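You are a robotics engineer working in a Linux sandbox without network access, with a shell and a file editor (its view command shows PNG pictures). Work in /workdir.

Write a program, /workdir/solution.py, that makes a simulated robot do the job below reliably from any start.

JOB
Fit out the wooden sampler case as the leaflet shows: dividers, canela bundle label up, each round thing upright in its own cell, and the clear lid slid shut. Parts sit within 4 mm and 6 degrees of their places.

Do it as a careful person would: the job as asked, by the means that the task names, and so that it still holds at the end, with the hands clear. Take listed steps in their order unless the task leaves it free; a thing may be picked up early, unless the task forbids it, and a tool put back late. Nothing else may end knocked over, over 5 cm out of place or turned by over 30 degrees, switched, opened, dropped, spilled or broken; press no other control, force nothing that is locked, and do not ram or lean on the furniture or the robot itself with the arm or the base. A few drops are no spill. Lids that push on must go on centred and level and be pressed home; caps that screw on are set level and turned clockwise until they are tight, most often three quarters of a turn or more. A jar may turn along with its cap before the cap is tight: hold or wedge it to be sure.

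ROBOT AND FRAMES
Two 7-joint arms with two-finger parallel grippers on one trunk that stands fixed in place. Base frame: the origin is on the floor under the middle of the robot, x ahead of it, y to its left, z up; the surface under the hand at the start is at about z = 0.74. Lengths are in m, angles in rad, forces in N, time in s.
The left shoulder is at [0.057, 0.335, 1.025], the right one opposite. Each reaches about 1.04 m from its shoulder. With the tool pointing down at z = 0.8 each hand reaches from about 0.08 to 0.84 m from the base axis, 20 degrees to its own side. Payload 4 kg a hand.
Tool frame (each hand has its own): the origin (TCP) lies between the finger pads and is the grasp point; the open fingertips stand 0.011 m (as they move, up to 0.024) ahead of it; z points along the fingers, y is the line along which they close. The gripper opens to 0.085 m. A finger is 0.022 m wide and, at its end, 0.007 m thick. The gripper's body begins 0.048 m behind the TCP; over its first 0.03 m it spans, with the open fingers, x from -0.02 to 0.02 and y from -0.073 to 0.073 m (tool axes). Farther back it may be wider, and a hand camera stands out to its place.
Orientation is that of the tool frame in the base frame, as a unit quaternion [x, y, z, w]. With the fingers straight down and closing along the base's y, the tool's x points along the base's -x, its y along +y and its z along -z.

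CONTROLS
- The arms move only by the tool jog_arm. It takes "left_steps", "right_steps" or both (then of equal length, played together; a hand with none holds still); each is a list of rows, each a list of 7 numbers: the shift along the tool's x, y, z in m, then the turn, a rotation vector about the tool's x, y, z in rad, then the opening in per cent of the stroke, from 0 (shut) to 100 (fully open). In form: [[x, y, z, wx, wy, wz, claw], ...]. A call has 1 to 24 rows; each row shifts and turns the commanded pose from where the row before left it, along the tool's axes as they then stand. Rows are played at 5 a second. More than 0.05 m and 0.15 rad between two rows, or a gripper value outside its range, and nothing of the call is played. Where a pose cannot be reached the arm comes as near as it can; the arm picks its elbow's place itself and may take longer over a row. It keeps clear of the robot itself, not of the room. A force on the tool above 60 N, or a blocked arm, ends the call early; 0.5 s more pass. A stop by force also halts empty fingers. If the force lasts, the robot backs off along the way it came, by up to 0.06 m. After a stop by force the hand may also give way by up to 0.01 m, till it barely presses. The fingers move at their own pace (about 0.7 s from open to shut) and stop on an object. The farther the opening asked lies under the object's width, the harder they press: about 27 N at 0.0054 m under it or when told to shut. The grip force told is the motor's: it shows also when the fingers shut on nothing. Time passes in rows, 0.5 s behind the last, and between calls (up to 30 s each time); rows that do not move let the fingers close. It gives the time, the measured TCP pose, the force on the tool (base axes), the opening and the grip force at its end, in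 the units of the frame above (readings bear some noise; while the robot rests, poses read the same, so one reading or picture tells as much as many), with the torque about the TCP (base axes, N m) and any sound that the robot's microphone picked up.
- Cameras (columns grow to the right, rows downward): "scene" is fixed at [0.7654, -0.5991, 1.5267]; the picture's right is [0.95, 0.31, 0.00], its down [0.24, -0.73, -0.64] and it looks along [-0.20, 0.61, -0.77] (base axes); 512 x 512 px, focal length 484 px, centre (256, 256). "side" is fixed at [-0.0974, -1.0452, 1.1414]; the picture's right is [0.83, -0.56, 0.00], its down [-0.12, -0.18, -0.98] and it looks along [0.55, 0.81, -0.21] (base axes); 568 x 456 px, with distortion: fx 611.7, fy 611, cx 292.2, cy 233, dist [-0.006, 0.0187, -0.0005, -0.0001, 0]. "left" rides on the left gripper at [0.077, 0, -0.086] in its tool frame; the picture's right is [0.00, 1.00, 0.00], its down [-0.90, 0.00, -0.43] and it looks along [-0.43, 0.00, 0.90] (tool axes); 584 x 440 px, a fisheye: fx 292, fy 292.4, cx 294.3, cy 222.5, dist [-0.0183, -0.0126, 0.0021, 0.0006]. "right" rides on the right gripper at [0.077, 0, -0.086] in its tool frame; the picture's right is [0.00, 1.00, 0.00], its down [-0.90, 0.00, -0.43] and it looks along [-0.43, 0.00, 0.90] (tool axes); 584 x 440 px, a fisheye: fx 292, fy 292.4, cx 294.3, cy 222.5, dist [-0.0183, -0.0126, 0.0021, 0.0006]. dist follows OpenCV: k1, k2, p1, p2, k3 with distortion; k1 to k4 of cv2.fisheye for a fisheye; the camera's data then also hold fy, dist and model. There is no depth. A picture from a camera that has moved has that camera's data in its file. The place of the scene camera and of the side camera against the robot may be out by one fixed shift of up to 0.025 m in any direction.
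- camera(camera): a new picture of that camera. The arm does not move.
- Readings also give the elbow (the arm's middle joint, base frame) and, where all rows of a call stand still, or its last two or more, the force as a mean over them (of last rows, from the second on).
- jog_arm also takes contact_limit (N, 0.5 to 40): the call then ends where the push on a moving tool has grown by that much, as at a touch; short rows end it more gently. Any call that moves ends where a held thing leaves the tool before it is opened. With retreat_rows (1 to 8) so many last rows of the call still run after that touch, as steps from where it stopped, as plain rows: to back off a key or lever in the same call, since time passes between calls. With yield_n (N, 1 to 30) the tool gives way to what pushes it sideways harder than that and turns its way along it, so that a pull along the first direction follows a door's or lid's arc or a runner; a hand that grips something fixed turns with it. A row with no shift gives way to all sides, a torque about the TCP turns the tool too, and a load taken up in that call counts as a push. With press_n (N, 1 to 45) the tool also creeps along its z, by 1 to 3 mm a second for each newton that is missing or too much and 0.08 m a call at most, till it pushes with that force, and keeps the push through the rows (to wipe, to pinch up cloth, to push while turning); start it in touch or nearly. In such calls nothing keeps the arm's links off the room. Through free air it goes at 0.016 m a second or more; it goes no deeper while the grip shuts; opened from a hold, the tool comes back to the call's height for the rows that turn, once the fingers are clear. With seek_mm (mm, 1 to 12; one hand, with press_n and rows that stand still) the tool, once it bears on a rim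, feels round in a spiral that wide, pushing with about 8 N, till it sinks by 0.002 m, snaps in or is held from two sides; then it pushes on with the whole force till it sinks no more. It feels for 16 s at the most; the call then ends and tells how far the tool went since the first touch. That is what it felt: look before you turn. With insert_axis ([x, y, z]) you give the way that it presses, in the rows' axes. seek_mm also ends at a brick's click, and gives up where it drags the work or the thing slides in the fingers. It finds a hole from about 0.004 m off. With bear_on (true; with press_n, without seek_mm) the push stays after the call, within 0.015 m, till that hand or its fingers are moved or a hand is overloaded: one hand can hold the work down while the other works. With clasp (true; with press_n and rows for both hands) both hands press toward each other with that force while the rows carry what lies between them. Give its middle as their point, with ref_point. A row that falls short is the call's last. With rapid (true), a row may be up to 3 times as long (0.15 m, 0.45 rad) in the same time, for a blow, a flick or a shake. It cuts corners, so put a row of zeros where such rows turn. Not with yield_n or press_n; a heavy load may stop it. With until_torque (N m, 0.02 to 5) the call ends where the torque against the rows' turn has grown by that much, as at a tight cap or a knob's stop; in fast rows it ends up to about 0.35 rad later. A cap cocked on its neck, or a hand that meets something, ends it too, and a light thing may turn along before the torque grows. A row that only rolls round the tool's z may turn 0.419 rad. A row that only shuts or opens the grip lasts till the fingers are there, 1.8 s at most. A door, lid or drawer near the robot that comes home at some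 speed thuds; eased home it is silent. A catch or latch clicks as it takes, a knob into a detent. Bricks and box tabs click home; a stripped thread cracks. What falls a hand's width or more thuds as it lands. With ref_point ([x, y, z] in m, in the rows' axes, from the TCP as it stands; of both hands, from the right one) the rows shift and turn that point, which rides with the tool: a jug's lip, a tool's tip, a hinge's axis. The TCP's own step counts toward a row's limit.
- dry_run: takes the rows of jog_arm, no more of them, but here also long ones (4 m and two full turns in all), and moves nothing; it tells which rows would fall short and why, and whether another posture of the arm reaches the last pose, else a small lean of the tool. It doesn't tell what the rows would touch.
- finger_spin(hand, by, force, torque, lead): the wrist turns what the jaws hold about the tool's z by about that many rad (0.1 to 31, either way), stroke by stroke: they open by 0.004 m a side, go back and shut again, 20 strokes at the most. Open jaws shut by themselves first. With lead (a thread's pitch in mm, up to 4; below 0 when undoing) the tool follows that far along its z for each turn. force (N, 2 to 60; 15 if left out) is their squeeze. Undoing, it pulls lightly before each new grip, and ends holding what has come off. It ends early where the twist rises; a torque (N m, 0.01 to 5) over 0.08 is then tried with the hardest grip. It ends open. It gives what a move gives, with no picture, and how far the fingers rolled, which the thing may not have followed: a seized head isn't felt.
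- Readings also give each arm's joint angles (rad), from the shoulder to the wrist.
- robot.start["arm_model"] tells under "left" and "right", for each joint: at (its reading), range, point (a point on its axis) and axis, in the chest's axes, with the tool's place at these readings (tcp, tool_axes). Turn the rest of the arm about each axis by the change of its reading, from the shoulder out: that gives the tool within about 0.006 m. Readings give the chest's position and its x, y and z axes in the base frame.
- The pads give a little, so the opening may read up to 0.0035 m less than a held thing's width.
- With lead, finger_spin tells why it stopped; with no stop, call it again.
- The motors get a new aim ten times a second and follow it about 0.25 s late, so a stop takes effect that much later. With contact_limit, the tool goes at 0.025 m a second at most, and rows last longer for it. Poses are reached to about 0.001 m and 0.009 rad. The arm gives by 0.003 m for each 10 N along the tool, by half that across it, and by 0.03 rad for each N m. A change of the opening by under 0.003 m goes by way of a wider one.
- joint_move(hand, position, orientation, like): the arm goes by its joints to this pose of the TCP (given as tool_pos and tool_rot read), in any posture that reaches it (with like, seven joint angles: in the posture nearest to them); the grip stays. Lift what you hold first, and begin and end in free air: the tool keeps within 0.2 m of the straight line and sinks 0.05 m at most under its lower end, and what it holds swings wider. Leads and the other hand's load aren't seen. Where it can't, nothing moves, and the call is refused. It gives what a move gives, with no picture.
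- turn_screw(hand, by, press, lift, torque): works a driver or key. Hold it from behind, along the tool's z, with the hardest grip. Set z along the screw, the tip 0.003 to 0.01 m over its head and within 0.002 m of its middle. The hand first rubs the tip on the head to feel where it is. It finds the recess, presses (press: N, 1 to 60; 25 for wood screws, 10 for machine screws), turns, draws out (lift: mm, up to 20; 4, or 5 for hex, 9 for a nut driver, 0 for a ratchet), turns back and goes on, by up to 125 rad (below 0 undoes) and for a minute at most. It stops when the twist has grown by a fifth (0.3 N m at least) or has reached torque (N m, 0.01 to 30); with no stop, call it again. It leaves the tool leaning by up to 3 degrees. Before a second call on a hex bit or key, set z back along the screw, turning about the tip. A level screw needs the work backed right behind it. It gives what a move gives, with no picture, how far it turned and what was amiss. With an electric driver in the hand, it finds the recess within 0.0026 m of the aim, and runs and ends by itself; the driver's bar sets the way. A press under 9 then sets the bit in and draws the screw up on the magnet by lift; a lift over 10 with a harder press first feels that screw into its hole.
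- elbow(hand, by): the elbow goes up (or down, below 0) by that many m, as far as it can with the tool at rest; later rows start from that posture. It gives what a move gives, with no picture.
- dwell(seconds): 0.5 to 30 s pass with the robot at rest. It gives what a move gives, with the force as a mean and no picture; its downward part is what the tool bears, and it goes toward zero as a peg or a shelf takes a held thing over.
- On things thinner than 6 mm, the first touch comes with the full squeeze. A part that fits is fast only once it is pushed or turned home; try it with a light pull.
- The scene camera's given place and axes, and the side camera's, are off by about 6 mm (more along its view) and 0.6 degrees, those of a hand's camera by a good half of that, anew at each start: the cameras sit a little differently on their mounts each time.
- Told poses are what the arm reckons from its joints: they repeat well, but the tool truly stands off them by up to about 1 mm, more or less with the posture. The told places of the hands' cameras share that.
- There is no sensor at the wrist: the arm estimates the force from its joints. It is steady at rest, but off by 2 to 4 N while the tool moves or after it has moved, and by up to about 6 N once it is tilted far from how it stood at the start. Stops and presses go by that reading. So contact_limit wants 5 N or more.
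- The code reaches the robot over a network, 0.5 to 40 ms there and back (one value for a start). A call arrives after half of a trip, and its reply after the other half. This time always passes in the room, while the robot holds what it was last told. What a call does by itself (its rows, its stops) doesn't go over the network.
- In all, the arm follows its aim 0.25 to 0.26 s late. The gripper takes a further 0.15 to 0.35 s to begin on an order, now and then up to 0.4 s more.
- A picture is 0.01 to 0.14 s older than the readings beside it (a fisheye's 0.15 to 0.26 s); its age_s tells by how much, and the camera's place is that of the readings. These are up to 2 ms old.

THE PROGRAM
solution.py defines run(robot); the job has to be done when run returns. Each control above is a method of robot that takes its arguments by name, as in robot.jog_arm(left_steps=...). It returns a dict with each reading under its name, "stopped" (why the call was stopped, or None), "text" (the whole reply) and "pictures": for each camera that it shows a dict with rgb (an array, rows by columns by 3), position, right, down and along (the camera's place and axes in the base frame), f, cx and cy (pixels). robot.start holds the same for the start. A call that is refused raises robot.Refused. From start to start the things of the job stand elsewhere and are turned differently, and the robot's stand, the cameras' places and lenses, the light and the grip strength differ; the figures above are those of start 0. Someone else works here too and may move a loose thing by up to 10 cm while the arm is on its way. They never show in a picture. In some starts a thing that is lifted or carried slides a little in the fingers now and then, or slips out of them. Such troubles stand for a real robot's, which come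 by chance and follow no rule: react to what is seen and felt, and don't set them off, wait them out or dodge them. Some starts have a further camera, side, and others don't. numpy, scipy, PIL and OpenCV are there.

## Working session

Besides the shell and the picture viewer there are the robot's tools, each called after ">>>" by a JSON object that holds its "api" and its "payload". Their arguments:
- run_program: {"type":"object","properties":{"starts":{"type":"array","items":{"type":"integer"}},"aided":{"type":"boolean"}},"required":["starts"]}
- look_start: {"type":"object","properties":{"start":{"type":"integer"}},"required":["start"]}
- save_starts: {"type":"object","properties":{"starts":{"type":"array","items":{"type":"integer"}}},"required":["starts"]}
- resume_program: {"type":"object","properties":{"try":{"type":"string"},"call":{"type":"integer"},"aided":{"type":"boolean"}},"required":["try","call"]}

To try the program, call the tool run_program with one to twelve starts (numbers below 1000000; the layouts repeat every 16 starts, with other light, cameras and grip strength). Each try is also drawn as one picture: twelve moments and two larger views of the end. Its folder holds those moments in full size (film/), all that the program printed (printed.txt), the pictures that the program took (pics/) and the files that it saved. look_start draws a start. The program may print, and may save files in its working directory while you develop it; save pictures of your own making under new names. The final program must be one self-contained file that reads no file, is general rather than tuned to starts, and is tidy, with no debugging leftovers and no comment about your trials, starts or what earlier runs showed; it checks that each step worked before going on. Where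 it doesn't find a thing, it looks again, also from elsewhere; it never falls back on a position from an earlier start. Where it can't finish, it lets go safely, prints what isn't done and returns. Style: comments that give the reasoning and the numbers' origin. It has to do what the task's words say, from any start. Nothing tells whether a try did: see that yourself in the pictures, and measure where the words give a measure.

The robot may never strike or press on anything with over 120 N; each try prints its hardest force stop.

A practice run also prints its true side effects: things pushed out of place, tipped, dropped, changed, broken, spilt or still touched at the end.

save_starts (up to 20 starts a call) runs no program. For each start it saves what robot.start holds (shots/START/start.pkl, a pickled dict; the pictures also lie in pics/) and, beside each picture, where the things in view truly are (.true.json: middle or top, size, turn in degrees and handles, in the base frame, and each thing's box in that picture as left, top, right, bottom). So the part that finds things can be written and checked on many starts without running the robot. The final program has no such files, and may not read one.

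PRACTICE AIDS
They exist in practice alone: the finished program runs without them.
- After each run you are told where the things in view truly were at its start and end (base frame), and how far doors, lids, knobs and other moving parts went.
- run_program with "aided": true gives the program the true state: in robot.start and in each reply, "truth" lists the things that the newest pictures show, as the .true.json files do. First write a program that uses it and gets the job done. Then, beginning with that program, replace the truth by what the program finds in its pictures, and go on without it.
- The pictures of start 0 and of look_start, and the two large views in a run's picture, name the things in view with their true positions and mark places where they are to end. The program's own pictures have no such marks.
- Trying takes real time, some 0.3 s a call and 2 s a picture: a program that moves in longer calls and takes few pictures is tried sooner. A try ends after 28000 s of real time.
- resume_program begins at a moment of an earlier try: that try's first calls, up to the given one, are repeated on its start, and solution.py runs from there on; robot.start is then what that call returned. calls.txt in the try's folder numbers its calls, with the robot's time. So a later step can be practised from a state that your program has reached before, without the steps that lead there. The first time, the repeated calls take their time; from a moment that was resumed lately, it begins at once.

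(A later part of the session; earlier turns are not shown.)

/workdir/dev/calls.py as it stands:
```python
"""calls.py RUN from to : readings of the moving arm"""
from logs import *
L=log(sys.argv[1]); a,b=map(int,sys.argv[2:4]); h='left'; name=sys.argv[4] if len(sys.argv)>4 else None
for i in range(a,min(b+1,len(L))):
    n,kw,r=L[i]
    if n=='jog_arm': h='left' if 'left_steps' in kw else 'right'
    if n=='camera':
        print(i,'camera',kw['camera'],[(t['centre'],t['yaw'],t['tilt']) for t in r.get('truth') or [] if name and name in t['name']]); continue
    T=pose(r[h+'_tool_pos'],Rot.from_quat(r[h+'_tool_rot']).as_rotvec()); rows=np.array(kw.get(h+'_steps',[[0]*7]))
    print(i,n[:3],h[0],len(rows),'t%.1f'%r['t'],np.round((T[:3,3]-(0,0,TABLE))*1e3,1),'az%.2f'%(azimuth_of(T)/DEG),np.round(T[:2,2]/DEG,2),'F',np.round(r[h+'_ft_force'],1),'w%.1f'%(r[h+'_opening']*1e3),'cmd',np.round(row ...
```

>>> {"api": "run_program", "payload": {"starts": [79,72,77,81,84,85,87,89,90,91,94], "aided": true}}

```text
start 79: the program ran to its end; ended at 580 s after 359 calls; force stops 0; side effects: none; picture: runs/023_start79/film.png
truly, at the start (base frame, m): wooden sampler case middle [0.658, 0.079, 0.768], turned 74.0 degrees; plain long divider middle [0.711, 0.305, 0.76], turned -105.0 degrees; slotted long divider middle [0.677, 0.315, 0.76], turned -105.0 degrees; short divider middle [0.642, 0.324, 0.76], turned -105.0 degrees; short divider middle [0.607, 0.334, 0.76], turned -105.0 degrees; copal resin tin middle [0.448, -0.039, 0.756], turned -128.0 degrees; mirra resin tin middle [0.536, 0.41, 0.756], turned -56.0 degrees; rosa resin tin middle [0.501, 0.331, 0.756], turned -175.0 degrees; champa cone tub middle [0.514, 0.233, 0.758], turned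 -2.0 degrees; clay cone burner middle [0.461, 0.483, 0.755], turned -99.0 degrees; pino cone tub middle [0.508, 0.072, 0.758], turned 100.0 degrees; canela bar bundle middle [0.708, -0.155, 0.757], turned 178.0 degrees; clear sliding lid middle [0.523, -0.27, 0.749], turned -37.0 degrees; divider holder middle [0.659, 0.319, 0.748], turned -105.0 degrees
truly, at the end (base frame, m): wooden sampler case middle [0.597, 0.027, 0.768], turned 14.0 degrees; plain long divider middle [0.588, 0.063, 0.758], turned 14.0 degrees; slotted long divider middle [0.602, 0.007, 0.758], turned 14.0 degrees; short divider middle [0.571, -0.001, 0.758], turned 104.0 degrees; short divider middle [0.632, 0.015, 0.758], turned 105.0 degrees; copal resin tin middle [0.534, 0.017, 0.762], turned 151.0 degrees; mirra resin tin middle [0.595, 0.035, 0.762], turned -154.0 degrees; rosa resin tin middle [0.657, 0.051, 0.762], turned 61.0 degrees; champa cone tub middle [0.55, -0.038, 0.764], turned -100.0 degrees; clay cone burner middle [0.611, -0.021, 0.761], turned 144.0 degrees; pino cone tub middle [0.669, -0.003, 0.764], turned 94.0 degrees; canela bar bundle middle [0.582, 0.084, 0.763], turned 104.0 degrees; clear sliding lid middle [0.597, 0.022, 0.795], turned 14.0 degrees; rosa bar bundle middle [0.513, -0.687, 0.753], turned -90.0 degrees; pino bar bundle middle [0.513, -0.753, 0.753], turned -90.0 degrees; divider holder middle [0.657, 0.32, 0.748], turned -105.0 degrees
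case [[0.96, 0.69], [1.0, 0.79]]
misfit 0.051
Setback: the plain long divider is not where it was. 81
Setback: the slotted long divider is not where it was. 268
Setback: the left short divider is not where it was. 274
Setback: the left short divider is not where it was. 280
lid None site [ 0.6   0.02 13.82]
The case is fitted out and shut.
calls 360 t 580.0

start 72: the program ran to its end; ended at 508 s after 307 calls; force stops 0; side effects: none; picture: runs/023_start72/film.png
truly, at the start (base frame, m): wooden sampler case middle [0.661, 0.054, 0.768], turned -14.0 degrees; plain long divider middle [0.731, 0.345, 0.76], turned -84.0 degrees; slotted long divider middle [0.695, 0.341, 0.76], turned -84.0 degrees; short divider middle [0.659, 0.338, 0.76], turned -84.0 degrees; short divider middle [0.624, 0.334, 0.76], turned -84.0 degrees; copal resin tin middle [0.532, 0.299, 0.756], turned 63.0 degrees; mirra resin tin middle [0.493, 0.196, 0.756], turned 141.0 degrees; rosa resin tin middle [0.636, 0.5, 0.756], turned 150.0 degrees; champa cone tub middle [0.471, 0.076, 0.758], turned 88.0 degrees; clay cone burner middle [0.563, 0.23, 0.755], turned 118.0 degrees; pino cone tub middle [0.739, 0.198, 0.758], turned 0.0 degrees; canela bar bundle middle [0.796, -0.247, 0.757], turned -177.0 degrees; clear sliding lid middle [0.596, -0.23, 0.749], turned 131.0 degrees; divider holder middle [0.677, 0.34, 0.748], turned -84.0 degrees
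truly, at the end (base frame, m): wooden sampler case middle [0.6, 0.025, 0.768], turned -13.0 degrees; plain long divider middle [0.608, 0.061, 0.758], turned -13.0 degrees; slotted long divider middle [0.595, 0.005, 0.758], turned -13.0 degrees; short divider middle [0.565, 0.012, 0.758], turned -104.0 degrees; short divider middle [0.626, -0.002, 0.758], turned -103.0 degrees; copal resin tin middle [0.54, 0.048, 0.762], turned 59.0 degrees; mirra resin tin middle [0.602, 0.033, 0.762], turned 135.0 degrees; rosa resin tin middle [0.664, 0.02, 0.762], turned 52.0 degrees; champa cone tub middle [0.528, -0.008, 0.764], turned -39.0 degrees; clay cone burner middle [0.589, -0.022, 0.761], turned 62.0 degrees; pino cone tub middle [0.649, -0.036, 0.764], turned -51.0 degrees; canela bar bundle middle [0.613, 0.082, 0.763], turned 77.0 degrees; clear sliding lid middle [0.599, 0.021, 0.795], turned -13.0 degrees; rosa bar bundle middle [0.563, -0.687, 0.753], turned -90.0 degrees; pino bar bundle middle [0.563, -0.753, 0.753], turned -90.0 degrees; divider holder middle [0.676, 0.34, 0.748], turned -84.0 degrees
case [[0.83, 1.0], [0.74, 0.99]]
misfit 0.038
canela bundle 12.4 site [  0.6    0.03 -14.03]
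The case is fitted out and shut.
calls 308 t 508.0

start 77: the program ran to its end; ended at 555 s after 319 calls; force stops 0; side effects: none; picture: runs/023_start77/film.png
truly, at the start (base frame, m): wooden sampler case middle [0.651, 0.054, 0.768], turned -89.0 degrees; plain long divider middle [0.803, 0.288, 0.76], turned -112.0 degrees; slotted long divider middle [0.77, 0.301, 0.76], turned -112.0 degrees; short divider middle [0.736, 0.315, 0.76], turned -112.0 degrees; short divider middle [0.703, 0.328, 0.76], turned -112.0 degrees; copal resin tin middle [0.499, 0.48, 0.756], turned 139.0 degrees; mirra resin tin middle [0.575, 0.234, 0.756], turned 140.0 degrees; rosa resin tin middle [0.434, -0.007, 0.756], turned 87.0 degrees; champa cone tub middle [0.431, 0.114, 0.758], turned -20.0 degrees; clay cone burner middle [0.569, 0.365, 0.755], turned -5.0 degrees; pino cone tub middle [0.468, 0.052, 0.758], turned 83.0 degrees; canela bar bundle middle [0.675, -0.317, 0.757], turned 10.0 degrees; clear sliding lid middle [0.48, -0.174, 0.749], turned -7.0 degrees
truly, at the end (base frame, m): wooden sampler case middle [0.593, 0.03, 0.768], turned -89.0 degrees; plain long divider middle [0.63, 0.031, 0.758], turned 91.0 degrees; slotted long divider middle [0.573, 0.03, 0.758], turned 91.0 degrees; short divider middle [0.572, 0.061, 0.758], turned -178.0 degrees; short divider middle [0.573, -0.002, 0.758], turned -179.0 degrees; copal resin tin middle [0.602, 0.093, 0.762], turned 84.0 degrees; mirra resin tin middle [0.601, 0.031, 0.762], turned 155.0 degrees; rosa resin tin middle [0.603, -0.034, 0.762], turned 112.0 degrees; champa cone tub middle [0.544, 0.091, 0.764], turned -27.0 degrees; clay cone burner middle [0.545,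 0.029, 0.761], turned -34.0 degrees; pino cone tub middle [0.546, -0.034, 0.764], turned -59.0 degrees; canela bar bundle middle [0.652, 0.032, 0.763], turned -179.0 degrees; clear sliding lid middle [0.589, 0.027, 0.8], turned -89.0 degrees; rosa bar bundle middle [0.513, -0.687, 0.753], turned -90.0 degrees; pino bar bundle middle [0.513, -0.753, 0.753], turned -90.0 degrees; copal bar bundle middle [0.513, -0.819, 0.753], turned -90.0 degrees
case [[0.75, 1.0], [0.84, 0.96]]
misfit 0.042
canela bundle 9.9 site [  0.59   0.03 -88.71]
plain long divider 12.4 site False
    == lid          off [ 2.9 -0.1  4.8] tilt 3 t 548
The case is fitted out and shut.
calls 320 t 555.4

start 81: the program ran to its end; ended at 586 s after 321 calls; force stops 0; side effects: none; picture: runs/023_start81/film.png
truly, at the start (base frame, m): wooden sampler case middle [0.519, 0.108, 0.768], turned -63.0 degrees; plain long divider middle [0.665, 0.402, 0.76], turned -87.0 degrees; slotted long divider middle [0.629, 0.401, 0.76], turned -87.0 degrees; short divider middle [0.594, 0.399, 0.76], turned -87.0 degrees; short divider middle [0.558, 0.397, 0.76], turned -87.0 degrees; copal resin tin middle [0.579, 0.293, 0.756], turned -24.0 degrees; mirra resin tin middle [0.523, 0.537, 0.756], turned -109.0 degrees; rosa resin tin middle [0.448, 0.518, 0.756], turned 62.0 degrees; champa cone tub middle [0.712, 0.181, 0.758], turned 152.0 degrees; clay cone burner middle [0.469, 0.354, 0.755], turned -76.0 degrees; pino cone tub middle [0.45, 0.452, 0.758], turned 173.0 degrees; canela bar bundle middle [0.681, -0.171, 0.757], turned -68.0 degrees; clear sliding lid middle [0.492, -0.161, 0.749], turned -92.0 degrees; divider holder middle [0.612, 0.4, 0.748], turned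 -87.0 degrees
truly, at the end (base frame, m): wooden sampler case middle [0.516, 0.109, 0.768], turned -64.0 degrees; plain long divider middle [0.549, 0.125, 0.758], turned 116.0 degrees; slotted long divider middle [0.498, 0.1, 0.758], turned 116.0 degrees; short divider middle [0.484, 0.128, 0.758], turned 26.0 degrees; short divider middle [0.512, 0.071, 0.758], turned 26.0 degrees; copal resin tin middle [0.496, 0.169, 0.762], turned -67.0 degrees; mirra resin tin middle [0.524, 0.113, 0.762], turned -84.0 degrees; rosa resin tin middle [0.551, 0.056, 0.762], turned 80.0 degrees; champa cone tub middle [0.445, 0.145, 0.764], turned 51.0 degrees; clay cone burner middle [0.472, 0.088, 0.761], turned -83.0 degrees; pino cone tub middle [0.501, 0.032, 0.764], turned 41.0 degrees; canela bar bundle middle [0.569, 0.133, 0.763], turned 26.0 degrees; clear sliding lid middle [0.512, 0.107, 0.795], turned -64.0 degrees; rosa bar bundle middle [0.513, -0.637, 0.753], turned -90.0 degrees; pino bar bundle middle [0.513, -0.703, 0.753], turned -90.0 degrees; divider holder middle [0.611, 0.4, 0.748], turned -87.0 degrees
case [[0.85, 0.98], [0.89, 0.96]]
misfit 0.037
Setback: the canela bundle has slipped out. 38
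   45 located  canela bundl  err[ -1.5  -0.1   0.0] yaw    0 tilt 0/0
Setback: the canela bundle has slipped out. 58
Setback: the right arm stopped: stopped in row 2 (right hand): the held thing left the tool; the commanded pose is now the measured one. 59
   67 located  canela bundl  err[  0.3  -0.0   0.0] yaw   -0 tilt 0/0
The case is fitted out and shut.
calls 322 t 586.1

start 84: the program ran to its end; ended at 476 s after 279 calls; force stops 0; side effects: none; picture: runs/023_start84/film.png
truly, at the start (base frame, m): wooden sampler case middle [0.444, 0.056, 0.768], turned 179.0 degrees; plain long divider middle [0.66, 0.353, 0.76], turned -75.0 degrees; slotted long divider middle [0.625, 0.344, 0.76], turned -75.0 degrees; short divider middle [0.591, 0.334, 0.76], turned -75.0 degrees; short divider middle [0.556, 0.325, 0.76], turned -75.0 degrees; copal resin tin middle [0.428, 0.254, 0.756], turned 50.0 degrees; mirra resin tin middle [0.527, 0.188, 0.756], turned 89.0 degrees; rosa resin tin middle [0.64, 0.148, 0.756], turned -106.0 degrees; champa cone tub middle [0.664, 0.072, 0.758], turned -123.0 degrees; clay cone burner middle [0.495, 0.446, 0.755], turned 1.0 degrees; pino cone tub middle [0.391, 0.426, 0.758], turned -161.0 degrees; canela bar bundle middle [0.62, -0.131, 0.757], turned -12.0 degrees; clear sliding lid middle [0.442, -0.185, 0.749], turned 81.0 degrees; divider holder middle [0.608, 0.339, 0.748], turned -75.0 degrees
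truly, at the end (base frame, m): wooden sampler case middle [0.442, 0.053, 0.768], turned 180.0 degrees; plain long divider middle [0.442, 0.016, 0.758], turned 0.0 degrees; slotted long divider middle [0.442, 0.073, 0.758], turned -1.0 degrees; short divider middle [0.474, 0.073, 0.758], turned -91.0 degrees; short divider middle [0.411, 0.073, 0.758], turned -91.0 degrees; copal resin tin middle [0.504, 0.046, 0.762], turned 33.0 degrees; mirra resin tin middle [0.441, 0.045, 0.762], turned 88.0 degrees; rosa resin tin middle [0.379, 0.045, 0.762], turned -117.0 degrees; champa cone tub middle [0.506, 0.1, 0.764], turned -101.0 degrees; clay cone burner middle [0.442, 0.101, 0.761], turned -74.0 degrees; pino cone tub middle [0.38, 0.101, 0.764], turned 132.0 degrees; canela bar bundle middle [0.442, -0.005, 0.763], turned -91.0 degrees; clear sliding lid middle [0.442, 0.058, 0.795], turned 180.0 degrees; rosa bar bundle middle [0.463, -0.687, 0.753], turned -90.0 degrees; divider holder middle [0.608, 0.339, 0.748], turned -75.0 degrees; pino bar bundle middle [0.463, -0.753, 0.753], turned -90.0 degrees
case [[0.81, 1.0], [0.87, 0.98]]
misfit 0.041
The case is fitted out and shut.
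calls 280 t 475.7

start 85: the program ran to its end; ended at 1032 s after 574 calls; force stops 0; side effects: none; picture: runs/023_start85/film.png
truly, at the start (base frame, m): wooden sampler case middle [0.56, -0.024, 0.768], turned -95.0 degrees; plain long divider middle [0.598, 0.299, 0.76], turned -84.0 degrees; slotted long divider middle [0.562, 0.295, 0.76], turned -84.0 degrees; short divider middle [0.526, 0.291, 0.76], turned -84.0 degrees; short divider middle [0.49, 0.288, 0.76], turned -84.0 degrees; copal resin tin middle [0.393, 0.234, 0.756], turned 37.0 degrees; mirra resin tin middle [0.507, 0.141, 0.756], turned -139.0 degrees; rosa resin tin middle [0.423, -0.021, 0.756], turned 84.0 degrees; champa cone tub middle [0.347, 0.018, 0.758], turned 3.0 degrees; clay cone burner middle [0.598, 0.442, 0.755], turned 121.0 degrees; pino cone tub middle [0.382, 0.108, 0.758], turned 160.0 degrees; canela bar bundle middle [0.704, -0.278, 0.757], turned 105.0 degrees; clear sliding lid middle [0.403, -0.303, 0.749], turned 41.0 degrees; divider holder middle [0.544, 0.293, 0.748], turned -84.0 degrees; leaflet middle [0.784, 0.013, 0.873], turned -90.0 degrees
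truly, at the end (base frame, m): wooden sampler case middle [0.522, 0.037, 0.768], turned -119.0 degrees; plain long divider middle [0.554, 0.02, 0.758], turned -119.0 degrees; slotted long divider middle [0.504, 0.047, 0.758], turned -119.0 degrees; short divider middle [0.519, 0.075, 0.758], turned -29.0 degrees; short divider middle [0.489, 0.02, 0.758], turned -29.0 degrees; copal resin tin middle [0.554, 0.093, 0.762], turned -31.0 degrees; mirra resin tin middle [0.524, 0.039, 0.762], turned -124.0 degrees; rosa resin tin middle [0.492, -0.018, 0.762], turned 111.0 degrees; champa cone tub middle [0.502, 0.12, 0.764], turned 70.0 degrees; clay cone burner middle [0.473, 0.063, 0.761], turned 114.0 degrees; pino cone tub middle [0.441, 0.009, 0.764], turned 157.0 degrees; canela bar bundle middle [0.569, 0.012, 0.763], turned 151.0 degrees; clear sliding lid middle [0.432, 0.086, 0.795], turned -117.0 degrees; divider holder middle [0.544, 0.293, 0.748], turned -84.0 degrees; rosa bar bundle middle [0.413, -0.737, 0.753], turned -90.0 degrees; pino bar bundle middle [0.413, -0.803, 0.753], turned -90.0 degrees
case [[0.84, 0.98], [0.77, 0.97]]
misfit 0.053
   33 located  champa tub    err[ -3.3 -14.4   1.9] yaw   -3 tilt 0/38
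Setback: the right short divider has slipped out. 138
  143 located  right short   err[  0.5   0.9   0.5] yaw   -0 tilt 0/1
  pinch left w4 lean 0 spare 16 [-0.  0. -1.] [25.  0. 15.]
  pinch left w36 lean 0 spare 16 [ 0.16  0.6  -0.78] [-0. -0. 19.]
Setback: the champa tub is not where it was. 260
  266 located  champa tub    err[ -0.1  -0.0   0.5] yaw   -9 tilt 0/0
Setback: the lid has slipped out. 343
  349 located  lid           err[  0.6   1.0   0.3] yaw    0 tilt 0/0
Setback: the lid has slipped out. 366
  372 located  lid           err[  1.1   0.5   0.3] yaw   -0 tilt 0/0
Setback: the lid has jammed. 405
Setback: the case is not where it was. 451
Setback: the lid has slipped out. 453
Setback: the case is not where it was. 457
  503 located  lid           err[  0.2   0.2  -7.4] yaw   -0 tilt 1/5
  pinch right w15 lean 0 spare 16 [-0.01  0.   -1.  ] [25.  0.  6.]
Setback: the right arm fell short. 509
Setback: the right arm fell short. 517
Setback: the case is not where it was. 519
Setback: the canela bundle is not in its place. 546
Setback: no hand can push the bundle. 546
Setback: no hand can push the bundle. 548
Setback: no hand can push the bundle. 550
Setback: no hand can push the bundle. 552
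Setback: no hand can push the bundle. 554
Setback: no hand can push the bundle. 556
Setback: no hand can push the bundle. 558
Setback: no hand can push the bundle. 560
Setback: no hand can push the bundle. 562
Setback: no hand can push the bundle. 564
Setback: no hand can push the bundle. 566
Setback: no hand can push the bundle. 568
Setback: no hand can push the bundle. 570
Setback: no hand can push the bundle. 572
Not in place: canela bundle, lid.
calls 575 t 1032.5

start 87: the program ran to its end; ended at 671 s after 433 calls; force stops 0; side effects: none; picture: runs/023_start87/film.png
truly, at the start (base frame, m): wooden sampler case middle [0.545, 0.013, 0.768], turned -90.0 degrees; plain long divider middle [0.552, 0.307, 0.76], turned -84.0 degrees; slotted long divider middle [0.516, 0.303, 0.76], turned -84.0 degrees; short divider middle [0.48, 0.299, 0.76], turned -84.0 degrees; short divider middle [0.445, 0.295, 0.76], turned -84.0 degrees; copal resin tin middle [0.362, -0.132, 0.756], turned -39.0 degrees; mirra resin tin middle [0.602, 0.194, 0.756], turned 81.0 degrees; rosa resin tin middle [0.4, 0.059, 0.756], turned 62.0 degrees; champa cone tub middle [0.527, 0.162, 0.758], turned 95.0 degrees; clay cone burner middle [0.395, 0.128, 0.755], turned -72.0 degrees; pino cone tub middle [0.327, 0.186, 0.758], turned 129.0 degrees; canela bar bundle middle [0.512, -0.146, 0.757], turned -86.0 degrees; clear sliding lid middle [0.517, -0.338, 0.749], turned 178.0 degrees; divider holder middle [0.498, 0.301, 0.748], turned -84.0 degrees; leaflet middle [0.784, 0.013, 0.873], turned -90.0 degrees
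truly, at the end (base frame, m): wooden sampler case middle [0.545, 0.012, 0.768], turned -90.0 degrees; plain long divider middle [0.552, 0.307, 0.76], turned -84.0 degrees; slotted long divider middle [0.516, 0.303, 0.76], turned -84.0 degrees; short divider middle [0.48, 0.299, 0.76], turned -84.0 degrees; short divider middle [0.445, 0.295, 0.76], turned -84.0 degrees; copal resin tin middle [0.362, -0.132, 0.756], turned -39.0 degrees; mirra resin tin middle [0.602, 0.194, 0.756], turned 81.0 degrees; rosa resin tin middle [0.4, 0.059, 0.756], turned 62.0 degrees; champa cone tub middle [0.527, 0.162, 0.758], turned 95.0 degrees; clay cone burner middle [0.395, 0.128, 0.755], turned -72.0 degrees; pino cone tub middle [0.327, 0.186, 0.758], turned 129.0 degrees; canela bar bundle middle [0.324, -0.022, 0.757], turned 0.0 degrees; clear sliding lid middle [0.517, -0.338, 0.749], turned 178.0 degrees; divider holder middle [0.498, 0.301, 0.748], turned -84.0 degrees; rosa bar bundle middle [0.413, -0.737, 0.753], turned -90.0 degrees; pino bar bundle middle [0.413, -0.803, 0.753], turned -90.0 degrees
case [[0.79, 0.98], [0.8, 0.95]]
misfit 0.067
Setback: the canela bundle met something on its way into the case. 45
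Setback: the canela bundle met something on its way down. 71
Setback: the canela bundle met something on its way down. 98
Setback: the canela bundle met something on its way down. 130
Setback: the canela bundle met something on its way down. 153
Setback: the canela bundle met something on its way down. 175
Setback: the canela bundle met something on its way down. 206
Setback: the canela bundle met something on its way into the case. 225
Setback: the canela bundle met something on its way into the case. 245
Setback: the canela bundle met something on its way down. 267
Setback: the canela bundle met something on its way down. 301
Setback: the canela bundle met something on its way into the case. 323
Setback: the canela bundle met something on its way down. 353
Setback: the canela bundle met something on its way down. 376
Setback: the canela bundle met something on its way down. 401
Setback: the canela bundle met something on its way down. 425
Not in place: canela bundle, plain long divider, slotted long divider, left short divider, right short divider, copal tin, mirra tin, rosa tin, champa tub, clay burner, pino tub, lid.
calls 434 t 671.0

start 89: the program ran to its end; ended at 863 s after 341 calls; force stops 0; side effects: sampler bars on the floor; picture: runs/023_start89/film.png
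truly, at the start (base frame, m): wooden sampler case middle [0.593, 0.043, 0.768], turned -100.0 degrees; plain long divider middle [0.666, 0.302, 0.76], turned -102.0 degrees; slotted long divider middle [0.631, 0.309, 0.76], turned -102.0 degrees; short divider middle [0.596, 0.317, 0.76], turned -102.0 degrees; short divider middle [0.56, 0.324, 0.76], turned -102.0 degrees; copal resin tin middle [0.517, 0.485, 0.756], turned -166.0 degrees; mirra resin tin middle [0.479, 0.218, 0.756], turned -107.0 degrees; rosa resin tin middle [0.436, 0.126, 0.756], turned -94.0 degrees; champa cone tub middle [0.462, 0.358, 0.758], turned -8.0 degrees; clay cone burner middle [0.609, 0.444, 0.755], turned 77.0 degrees; pino cone tub middle [0.415, 0.013, 0.758], turned 172.0 degrees; canela bar bundle middle [0.677, -0.314, 0.757], turned 67.0 degrees; clear sliding lid middle [0.475, -0.217, 0.749], turned -99.0 degrees; divider holder middle [0.613, 0.313, 0.748], turned -102.0 degrees; leaflet middle [0.816, 0.04, 0.873], turned -89.0 degrees
truly, at the end (base frame, m): wooden sampler case middle [0.593, 0.043, 0.768], turned -100.0 degrees; plain long divider middle [0.666, 0.302, 0.76], turned -102.0 degrees; slotted long divider middle [0.631, 0.309, 0.76], turned -102.0 degrees; short divider middle [0.596, 0.317, 0.76], turned -102.0 degrees; short divider middle [0.56, 0.324, 0.76], turned -102.0 degrees; copal resin tin middle [0.517, 0.485, 0.756], turned -166.0 degrees; mirra resin tin middle [0.479, 0.218, 0.756], turned -107.0 degrees; rosa resin tin middle [0.436, 0.126, 0.756], turned -94.0 degrees; champa cone tub middle [0.462, 0.358, 0.758], turned -8.0 degrees; clay cone burner middle [0.609, 0.444, 0.755], turned 77.0 degrees; pino cone tub middle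 [0.415, 0.013, 0.758], turned 172.0 degrees; canela bar bundle middle [0.123, 0.338, 0.014], turned 37.0 degrees; clear sliding lid middle [0.475, -0.217, 0.749], turned -99.0 degrees; rosa bar bundle middle [0.463, -0.687, 0.753], turned -90.0 degrees; pino bar bundle middle [0.463, -0.753, 0.753], turned -90.0 degrees; divider holder middle [0.613, 0.313, 0.748], turned -102.0 degrees
case [[0.79, 0.98], [0.84, 0.96]]
misfit 0.046
Setback: the canela bundle has slipped out. 37
   43 located  canela bundl  err[  1.9   0.5   1.4] yaw   -3 tilt 90/90
  pinch right w34 lean 0 spare 16 [ 0.26 -0.97  0.  ] [-25.  -8.  17.]
Setback: the canela bundle has slipped out. 49
   55 located  canela bundl  err[ -1.1  -0.5   0.3] yaw   -3 tilt 90/90
  pinch right w34 lean 0 spare 16 [-0.  1.  0.] [25.  8. 17.]
Setback: the canela bundle has slipped out. 64
Setback: the right arm stopped: stopped in row 1 (right hand): the held thing left the tool; the commanded pose is now the measured one. 65
   73 located  canela bundl  err[ -2.1   0.5  -0.1] yaw   -3 tilt 90/90
  pinch right w34 lean 0 spare 16 [-0. -1.  0.] [25. -8. 17.]
Setback: the canela bundle has slipped out. 91
Setback: the canela bundle is nowhere to be seen. 118
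Setback: the canela bundle is nowhere to be seen. 152
  179 located  canela bundl  err[196.4 342.2 908.1] yaw  -36 tilt 90/19
Setback: no hand can get at the canela bundle. 180
Setback: the canela bundle is nowhere to be seen. 214
Setback: the canela bundle is nowhere to be seen. 247
  285 located  canela bundl  err[-206.8 -439.3 869.3] yaw  -37 tilt 90/13
Setback: no hand can get at the canela bundle. 286
  291 located  canela bundl  err[-221.3 -441.8 866.6] yaw  -37 tilt 90/13
Setback: no hand can get at the canela bundle. 292
Setback: the canela bundle is nowhere to be seen. 320
  326 located  canela bundl  err[-211.6 -447.4 865.6] yaw  -37 tilt 90/13
Setback: no hand can get at the canela bundle. 327
  332 located  canela bundl  err[217.1 -406.6 -893.3] yaw  -37 tilt 90/165
Setback: no hand can get at the canela bundle. 333
  338 located  canela bundl  err[241.1 426.2 877.9] yaw  -37 tilt 90/14
Setback: no hand can get at the canela bundle. 339
Not in place: canela bundle, plain long divider, slotted long divider, left short divider, right short divider, copal tin, mirra tin, rosa tin, champa tub, clay burner, pino tub, lid.
calls 342 t 863.2

start 90: the program ran to its end; ended at 547 s after 315 calls; force stops 0; side effects: none; picture: runs/023_start90/film.png
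truly, at the start (base frame, m): wooden sampler case middle [0.635, 0.075, 0.768], turned -178.0 degrees; plain long divider middle [0.732, 0.348, 0.76], turned -91.0 degrees; slotted long divider middle [0.696, 0.349, 0.76], turned -91.0 degrees; short divider middle [0.66, 0.349, 0.76], turned -91.0 degrees; short divider middle [0.624, 0.35, 0.76], turned -91.0 degrees; copal resin tin middle [0.474, 0.229, 0.756], turned -40.0 degrees; mirra resin tin middle [0.593, 0.22, 0.756], turned 106.0 degrees; rosa resin tin middle [0.442, 0.402, 0.756], turned -142.0 degrees; champa cone tub middle [0.722, 0.515, 0.758], turned 128.0 degrees; clay cone burner middle [0.474, 0.564, 0.755], turned 56.0 degrees; pino cone tub middle [0.552, 0.466, 0.758], turned -88.0 degrees; canela bar bundle middle [0.694, -0.153, 0.757], turned -17.0 degrees; clear sliding lid middle [0.504, -0.156, 0.749], turned -92.0 degrees; divider holder middle [0.678, 0.349, 0.748], turned -91.0 degrees
truly, at the end (base frame, m): wooden sampler case middle [0.635, 0.073, 0.768], turned -178.0 degrees; plain long divider middle [0.637, 0.036, 0.758], turned -178.0 degrees; slotted long divider middle [0.634, 0.093, 0.758], turned -178.0 degrees; short divider middle [0.666, 0.094, 0.758], turned 92.0 degrees; short divider middle [0.603, 0.091, 0.758], turned 93.0 degrees; copal resin tin middle [0.698, 0.067, 0.762], turned -54.0 degrees; mirra resin tin middle [0.635, 0.065, 0.762], turned 147.0 degrees; rosa resin tin middle [0.572, 0.063, 0.762], turned 170.0 degrees; champa cone tub middle [0.696, 0.123, 0.764], turned 169.0 degrees; clay cone burner middle [0.633, 0.123, 0.761], turned 30.0 degrees; pino cone tub middle [0.57, 0.118, 0.764], turned -152.0 degrees; canela bar bundle middle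 [0.638, 0.015, 0.763], turned -88.0 degrees; clear sliding lid middle [0.635, 0.078, 0.795], turned -178.0 degrees; rosa bar bundle middle [0.513, -0.637, 0.753], turned -90.0 degrees; pino bar bundle middle [0.513, -0.703, 0.753], turned -90.0 degrees; copal bar bundle middle [0.513, -0.769, 0.753], turned -90.0 degrees
case [[0.79, 1.0], [0.88, 0.99]]
misfit 0.038
Setback: the lid is not where it was. 260
  269 located  lid           err[ -0.4   0.7   0.3] yaw   -0 tilt 0/0
The case is fitted out and shut.
calls 316 t 547.1

start 91: the program ran to its end; ended at 547 s after 316 calls; force stops 0; side effects: none; picture: runs/023_start91/film.png
truly, at the start (base frame, m): wooden sampler case middle [0.661, 0.042, 0.768], turned -180.0 degrees; plain long divider middle [0.721, 0.266, 0.76], turned -104.0 degrees; slotted long divider middle [0.686, 0.275, 0.76], turned -104.0 degrees; short divider middle [0.651, 0.284, 0.76], turned -104.0 degrees; short divider middle [0.616, 0.293, 0.76], turned -104.0 degrees; copal resin tin middle [0.451, 0.424, 0.756], turned 127.0 degrees; mirra resin tin middle [0.424, 0.262, 0.756], turned -127.0 degrees; rosa resin tin middle [0.568, 0.469, 0.756], turned 96.0 degrees; champa cone tub middle [0.467, -0.003, 0.758], turned 85.0 degrees; clay cone burner middle [0.423, 0.34, 0.755], turned 8.0 degrees; pino cone tub middle [0.536, 0.198, 0.758], turned -76.0 degrees; canela bar bundle middle [0.7, -0.32, 0.757], turned 157.0 degrees; clear sliding lid middle [0.492, -0.227, 0.749], turned 88.0 degrees; divider holder middle [0.669, 0.279, 0.748], turned -104.0 degrees
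truly, at the end (base frame, m): wooden sampler case middle [0.661, 0.043, 0.768], turned 180.0 degrees; plain long divider middle [0.661, 0.006, 0.758], turned 180.0 degrees; slotted long divider middle [0.661, 0.063, 0.758], turned -180.0 degrees; short divider middle [0.693, 0.063, 0.758], turned 90.0 degrees; short divider middle [0.629, 0.063, 0.758], turned 90.0 degrees; copal resin tin middle [0.723, 0.035, 0.762], turned 87.0 degrees; mirra resin tin middle [0.661, 0.034, 0.762], turned -118.0 degrees; rosa resin tin middle [0.596, 0.035, 0.762], turned -144.0 degrees; champa cone tub middle [0.724, 0.091, 0.764], turned 94.0 degrees; clay cone burner middle [0.66, 0.091, 0.761], turned -51.0 degrees; pino cone tub middle [0.599, 0.091, 0.764], turned -82.0 degrees; canela bar bundle middle [0.66, -0.014, 0.763], turned 90.0 degrees; clear sliding lid middle [0.661, 0.047, 0.795], turned 180.0 degrees; rosa bar bundle middle [0.513, -0.737, 0.753], turned -90.0 degrees; pino bar bundle middle [0.513, -0.803, 0.753], turned -90.0 degrees; divider holder middle [0.668, 0.279, 0.748], turned -104.0 degrees
case [[0.74, 0.99], [0.82, 1.0]]
misfit 0.039
Setback: the lid is not in the fingers. 266
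  279 located  lid           err[  0.9   1.3   0.3] yaw   -0 tilt 0/0
The case is fitted out and shut.
calls 317 t 546.8

start 94: the program ran to its end; ended at 469 s after 243 calls; force stops 0; side effects: none; picture: runs/023_start94/film.png
truly, at the start (base frame, m): wooden sampler case middle [0.564, 0.063, 0.768], turned -179.0 degrees; plain long divider middle [0.631, 0.255, 0.76], turned -111.0 degrees; slotted long divider middle [0.597, 0.268, 0.76], turned -111.0 degrees; short divider middle [0.564, 0.28, 0.76], turned -111.0 degrees; short divider middle [0.53, 0.293, 0.76], turned -111.0 degrees; copal resin tin middle [0.454, 0.208, 0.756], turned -129.0 degrees; mirra resin tin middle [0.415, 0.078, 0.756], turned 79.0 degrees; rosa resin tin middle [0.426, 0.296, 0.756], turned -50.0 degrees; champa cone tub middle [0.336, 0.356, 0.758], turned -168.0 degrees; clay cone burner middle [0.355, 0.12, 0.755], turned -179.0 degrees; pino cone tub middle [0.494, -0.079, 0.758], turned -130.0 degrees; canela bar bundle middle [0.584, -0.232, 0.757], turned 173.0 degrees; clear sliding lid middle [0.405, -0.236, 0.749], turned 179.0 degrees; divider holder middle [0.58, 0.274, 0.748], turned -111.0 degrees; leaflet middle [0.784, 0.013, 0.873], turned -90.0 degrees
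truly, at the end (base frame, m): wooden sampler case middle [0.564, 0.064, 0.768], turned -179.0 degrees; plain long divider middle [0.565, 0.027, 0.758], turned -179.0 degrees; slotted long divider middle [0.564, 0.084, 0.758], turned -180.0 degrees; short divider middle [0.596, 0.084, 0.758], turned 91.0 degrees; short divider middle [0.532, 0.084, 0.758], turned 91.0 degrees; copal resin tin middle [0.628, 0.055, 0.762], turned -93.0 degrees; mirra resin tin middle [0.564, 0.055, 0.762], turned 52.0 degrees; rosa resin tin middle [0.501, 0.055, 0.762], turned -75.0 degrees; champa cone tub middle [0.336, 0.356, 0.758], turned -168.0 degrees; clay cone burner middle [0.355, 0.12, 0.755], turned -179.0 degrees; pino cone tub middle [0.494, -0.079, 0.758], turned -130.0 degrees; canela bar bundle middle [0.565, 0.005, 0.763], turned 91.0 degrees; clear sliding lid middle [0.405, -0.236, 0.749], turned 179.0 degrees; rosa bar bundle middle [0.413, -0.737, 0.753], turned -90.0 degrees; divider holder middle [0.58, 0.274, 0.748], turned -111.0 degrees; pino bar bundle middle [0.413, -0.803, 0.753], turned -90.0 degrees
case [[0.74, 1.0], [0.87, 0.97]]
misfit 0.058
Setback: the canela bundle has slipped out. 39
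   45 located  canela bundl  err[  1.8   2.5   0.5] yaw    0 tilt 0/90
  pinch right w34 lean 0 spare 16 [-0.  1.  0.] [25.  8. 17.]
Setback: the canela bundle is not in the fingers. 50
   58 located  canela bundl  err[  0.8  -0.3   0.0] yaw   -0 tilt 0/0
Setback: no free way for the left arm. 226
Setback: no free way for the left arm. 227
Setback: no free way for the left arm. 228
Setback: no free way for the left arm. 229
Setback: no free way for the left arm. 230
Setback: no free way for the left arm. 231
Setback: no free way for the left arm. 232
Setback: no free way for the left arm. 233
Setback: no free way for the left arm. 234
Setback: no free way for the left arm. 235
Setback: no free way for the left arm. 236
Setback: no free way for the left arm. 237
Setback: no free way for the left arm. 238
Setback: no free way for the left arm. 239
Setback: no free way for the left arm. 240
Setback: no free way for the left arm. 241
Not in place: champa tub, clay burner, pino tub, lid.
calls 244 t 468.6
```

```bash
cd /workdir/dev; for s in 81 89 94; do echo == $s; python3 calls.py 023_start$s 33 39 canela | cut -c1-230; done; echo; python3 calls.py 023_start81 52 60 canela | cut -c1-230;  python3 calls.py 023_start89 46 50 canela | cut -c1-230; python3 calls.py 023_start89 58 66 canela | cut -c1-230; python3 calls.py 023_start89 76 93 canela | cut -c1-230
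```

```text
== 81
33 jog r 9 t64.6 [ 681.3 -170.2   36.7] az22.26 [-0.11 -0.02] F [1.3 1.1 1. ] w45.1 cmd [ 0.   0.  25.2]  
34 jog r 1 t66.3 [ 681.4 -170.3   36.8] az22.26 [-0.11 -0.02] F [0.6 0.8 1.6] w29.1 cmd [0. 0. 0.]  
35 camera right [([0.681, -0.171, 0.757], -68.0, 0)]
36 jog r 4 t67.7 [ 681.5 -170.5   57.1] az22.26 [-0.11 -0.02] F [0.1 1.4 0.6] w29.4 cmd [ -0.  -0. -20.]  
37 jog r 21 t68.9 [ 682.8 -170.1   78.7] az22.26 [0.34 0.07] F [ 1.  -0.7  2.5] w0.0 cmd [ 198.  -209.3  -54.1] stopped in row 3 (right hand): the held thing left the tool; the commanded pose is now the measured one 
38 jog r 5 t70.4 [ 680.9 -170.7   86.7] az22.26 [-0.11 -0.02] F [1.1 1.  0.8] w0.0 cmd [  0.1   0.  -10.6]  
39 jog r 8 t72.6 [ 604.9 -170.3  191.8] az0.11 [-0.34 -0.11] F [0.8 1.1 0.5] w85.1 cmd [ -74.   -18.1 -105. ]  
== 89
33 jog r 1 t64.7 [ 679.6 -315.2   37. ] az-22.96 [-0.14 -0.09] F [-0.2 -1.5  0.5] w28.8 cmd [0. 0. 0.]  
34 camera right [([0.677, -0.314, 0.757], 67.0, 0)]
35 jog r 4 t66.1 [ 679.6 -315.4   57. ] az-22.96 [-0.16 -0.2 ] F [ 0.5 -1.9 -1. ] w28.8 cmd [ -0.   0. -20.]  
36 jog r 22 t68.0 [ 677.3 -299.7  112.5] az-18.64 [0.06 0.34] F [ 1.3 -0.5 -0.9] w0.0 cmd [  95.4 -292.7  -55.2] stopped in row 7 (right hand): the held thing left the tool; the commanded pose is now the measured one 
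37 jog r 7 t70.0 [ 600.2 -301.4  194.1] az-0.34 [-0.   -0.46] F [ 0.9 -1.1  0.7] w85.1 cmd [-75.5  14.8 -81.5]  
38 camera right [([0.668, -0.338, 0.754], -113.0, 90)]
39 jog r 20 t76.8 [ 664.9 -383.8  116.8] az-120.00 [-0.16  0.04] F [ 0.1 -1.   0.6] w85.1 cmd [86.7 -7.2 77.4]  
== 94
33 jog r 3 t61.1 [ 584.4 -229.8   62. ] az83.51 [ 0. -0.] F [-0.3 -2.8 -0.6] w45.1 cmd [ 0.6 -0.1  0. ]  
34 jog r 9 t63.4 [ 584.8 -229.2   37.1] az83.51 [ 0. -0.] F [1.  0.  0.7] w45.1 cmd [ 0.   0.  25.2]  
35 jog r 1 t65.2 [ 584.9 -229.2   37.4] az83.51 [ 0. -0.] F [ 0.7 -0.3  0.9] w28.8 cmd [0. 0. 0.]  
36 camera right [([0.584, -0.232, 0.757], 173.0, 0)]
37 jog r 4 t66.6 [ 584.9 -229.8   57.5] az83.51 [ 0. -0.] F [ 0.8 -1.1 -0.7] w28.8 cmd [  0.   0. -20.]  
38 jog r 19 t69.1 [ 577.8 -153.1  111.9] az58.82 [-0.11  0.2 ] F [ 0.1 -1.2 -0.2] w0.0 cmd [ 151.8 -171.8  -55.9] stopped in row 10 (right hand): the held thing left the tool; the commanded pose is now the measured one 
39 jog r 8 t71.2 [ 511.8 -193.6  194.4] az29.80 [-0.2  0.3] F [ 1.9 -3.3  0.4] w85.2 cmd [-73.1 -22.7 -82.1]  

52 camera right [([0.685, -0.18, 0.757], -68.0, 0)]
53 jog r 4 t102.4 [ 685.9 -180.    57.1] az22.26 [-0.13  0.09] F [0.8 1.8 0.5] w28.8 cmd [ -0.  -0. -20.]  
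54 jog r 21 t107.2 [557.6 128.2 110.5] az116.50 [-0.26  0.02] F [ 2.1  1.3 -0.8] w28.8 cmd [ 204.2 -216.6  -54. ]  
55 camera right [([0.558, 0.128, 0.831], 26.0, 0)]
56 jog r 3 t108.4 [557.5 127.5 111.4] az116.40 [-0.1   0.06] F [ 0.7  1.  -0.8] w28.8 cmd [-0.9 -0.5 -1. ]  
57 jog r 13 t111.6 [557.4 127.7  69.4] az116.40 [-0.1   0.06] F [1.8 2.3 1.5] w0.0 cmd [-0.   0.  41.9]  
58 jog r 6 t112.4 [557.4 127.6  69.7] az116.40 [-0.26  0.02] F [0.3 2.5 1.1] w0.0 cmd [  0.  -0. -19.] stopped in row 2 (right hand): the held thing left the tool; the commanded pose is now the measured one 
59 jog r 6 t114.1 [557.7 127.4  89.7] az116.40 [-0.1   0.06] F [0.4 0.9 0.2] w0.0 cmd [  0.   -0.1 -19.6]  
60 jog r 22 t119.1 [ 359.8 -560.6  309.2] az0.00 [ 0. -0.] F [0.1 1.3 0.4] w0.0 cmd [-584.4  128.9 -221.3]  
46 jog r 1 t98.7 [ 641.3 -326.5   29.3] az153.89 [13.28 -6.58] F [ 0.4 -0.5  0.6] w34.4 cmd [0. 0. 0.]  
47 jog r 5 t100.2 [ 641.8 -326.6   53.9] az154.00 [13.32 -6.46] F [ 0.1 -1.4 -1.5] w34.4 cmd [ -6.5  -0.  -24.1]  
48 jog r 24 t102.7 [ 618.1 -281.5  107.1] az131.84 [  5.16 -14.62] F [ 1.4 -1.2  1.1] w0.0 cmd [ 193.1 -109.4  -44.2] stopped in row 10 (right hand): the held thing left the tool; the commanded pose is now the measured one 
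49 jog r 22 t107.7 [ 560.5 -307.6  194.2] az0.00 [-0.11 -0.11] F [-0.7 -1.3  0. ] w85.1 cmd [-45.3 -40.9 -80.4]  
50 camera right [([0.661, -0.331, 0.754], -118.0, 90)]
58 jog r 3 t134.6 [ 641.1 -319.1   74.7] az149.04 [ 0.22 -0.06] F [ 0.8 -0.9  1. ] w50.4 cmd [ 0.4  0.7 -0. ]  
59 jog r 3 t135.7 [ 639.6 -319.3   74.9] az149.04 [ 0.22 -0.06] F [ 1.2 -1.6  0.8] w50.4 cmd [ 0.7 -0.4 -0. ]  
60 jog r 3 t136.8 [ 640.7 -319.2   74.7] az149.04 [ 0.22 -0.06] F [-1.1 -2.4  0.6] w50.4 cmd [-0.6  0.4  0. ]  
61 jog r 18 t141.0 [ 640.3 -319.4   29.9] az149.04 [ 0.22 -0.06] F [ 0.7 -1.3  0.7] w50.4 cmd [ 0.5 -0.  45.4]  
62 jog r 1 t142.8 [ 640.3 -319.4   30.1] az149.04 [ 0.22 -0.06] F [-0.6 -1.1  0.1] w33.9 cmd [0. 0. 0.]  
63 jog r 5 t144.3 [ 640.6 -318.7   54.5] az149.04 [ 0.33 -0.09] F [ 0.4 -2.2 -0.6] w0.0 cmd [ -0.   0. -25.]  
64 jog r 7 t145.0 [ 640.1 -318.8   54.6] az149.04 [ 0.22 -0.06] F [ 0.6 -1.7 -0.2] w0.0 cmd [ -0.    0.  -35.2] stopped in row 1 (right hand): the held thing left the tool; the commanded pose is now the measured one 
65 jog r 7 t146.9 [ 640.2 -318.9   89.1] az149.04 [ 0.33 -0.09] F [ 1.3 -1.3 -0.7] w0.0 cmd [ -0.1   0.  -34.7]  
66 jog r 24 t152.3 [ 584.8 -331.8  193.3] az-0.23 [ 0.46 -0.  ] F [ 1.3 -1.3  1.1] w84.8 cmd [ -17.8  -38.1 -104.7]  
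76 jog r 18 t184.0 [ 680.1 -342.6   29.6] az148.79 [-0.17 -0.19] F [ 0.5 -0.4  0.3] w50.1 cmd [ 0.1  0.1 45.3]  
77 jog r 1 t186.0 [ 680.3 -342.6   29.7] az148.79 [-0.17 -0.19] F [ 0.3 -1.1  0.7] w33.9 cmd [0. 0. 0.]  
78 jog r 5 t187.5 [ 680.3 -342.9   54.7] az148.79 [-0.2 -0.3] F [ 0.6 -1.7 -1.6] w33.9 cmd [  0.  -0. -25.]  
79 jog r 24 t192.9 [444.  -42.8 117.4] az14.46 [-9.45 36.08] F [ 0.7 -2.7 -0.7] w33.9 cmd [ 219.2 -184.4   36.6]  
80 jog r 5 t194.4 [419.1 -10.4 118.6] az0.12 [-0.36 40.46] F [ 1.3 -2.5 -0.5] w33.9 cmd [-19.  -27.1  22.7]  
81 jog l 10 t197.0 [469.2 156.1 262.9] az0.25 [ -0.02 -40.61] F [ 0.1  0.9 -1.6] w61.3 cmd [ 68.8 190.9 115.5]  
82 jog l 16 t200.7 [468.4  43.3 150.1] az0.25 [ -0.02 -40.61] F [0.  1.3 0.7] w61.3 cmd [  0.1  -0.1 160. ]  
83 jog l 3 t201.8 [468.5  43.3 150.2] az0.25 [ -0.02 -40.61] F [0.2 1.3 1.2] w61.3 cmd [ 0.6  0.  -0. ]  
84 jog r 1 t202.6 [419.2 -10.4 118.7] az0.12 [-0.26 40.46] F [ 0.7 -1.7 -0.7] w33.9 cmd [0. 0. 0.]  
85 jog l 13 t205.7 [469.9  13.8 121.3] az0.25 [ -0.02 -40.61] F [ 0.6  1.1 -0.1] w61.3 cmd [ 0.5  0.1 40.6]  
86 jog l 1 t207.4 [469.8  14.  121.2] az0.25 [ -0.02 -40.61] F [-0.4  1.3 -0.4] w28.8 cmd [0. 0. 0.]  
87 jog r 1 t208.7 [419.3 -10.4 118.7] az0.12 [-0.26 40.46] F [ 0.2 -1.9  0.2] w50.4 cmd [0. 0. 0.]  
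88 jog r 11 t211.5 [ 419.6 -152.1  259.7] az0.00 [-0.21 40.46] F [ 0.3 -2.5  0.4] w50.4 cmd [   0.    0. -200.]  
89 jog r 14 t214.8 [ 360.1 -560.7  309. ] az-0.11 [-0. -0.] F [ 0.4 -1.6  0.1] w50.4 cmd [ -60.   341.4 -209.8]  
90 jog l 22 t219.9 [373.5 113.8  72.7] az-89.84 [-0.16 -0.  ] F [ 0.3  2.  -0.2] w0.0 cmd [-124.5   -7.3   43.6] stopped in row 21 (left hand): the held thing left the tool; the commanded pose is now the measured one 
91 jog l 6 t221.6 [373.6 113.7  89.8] az-89.84 [-0.16 -0.  ] F [ 0.7  0.  -0.9] w0.0 cmd [  0.    0.  -16.6]  
92 jog l 13 t224.8 [307.  178.1 194.6] az-30.02 [ 0.11 -0.03] F [ 0.9  0.3 -1.2] w85.1 cmd [ -83.8   29.4 -104.7]  
93 camera left [([0.123, 0.338, 0.014], 37.0, 90)]
```

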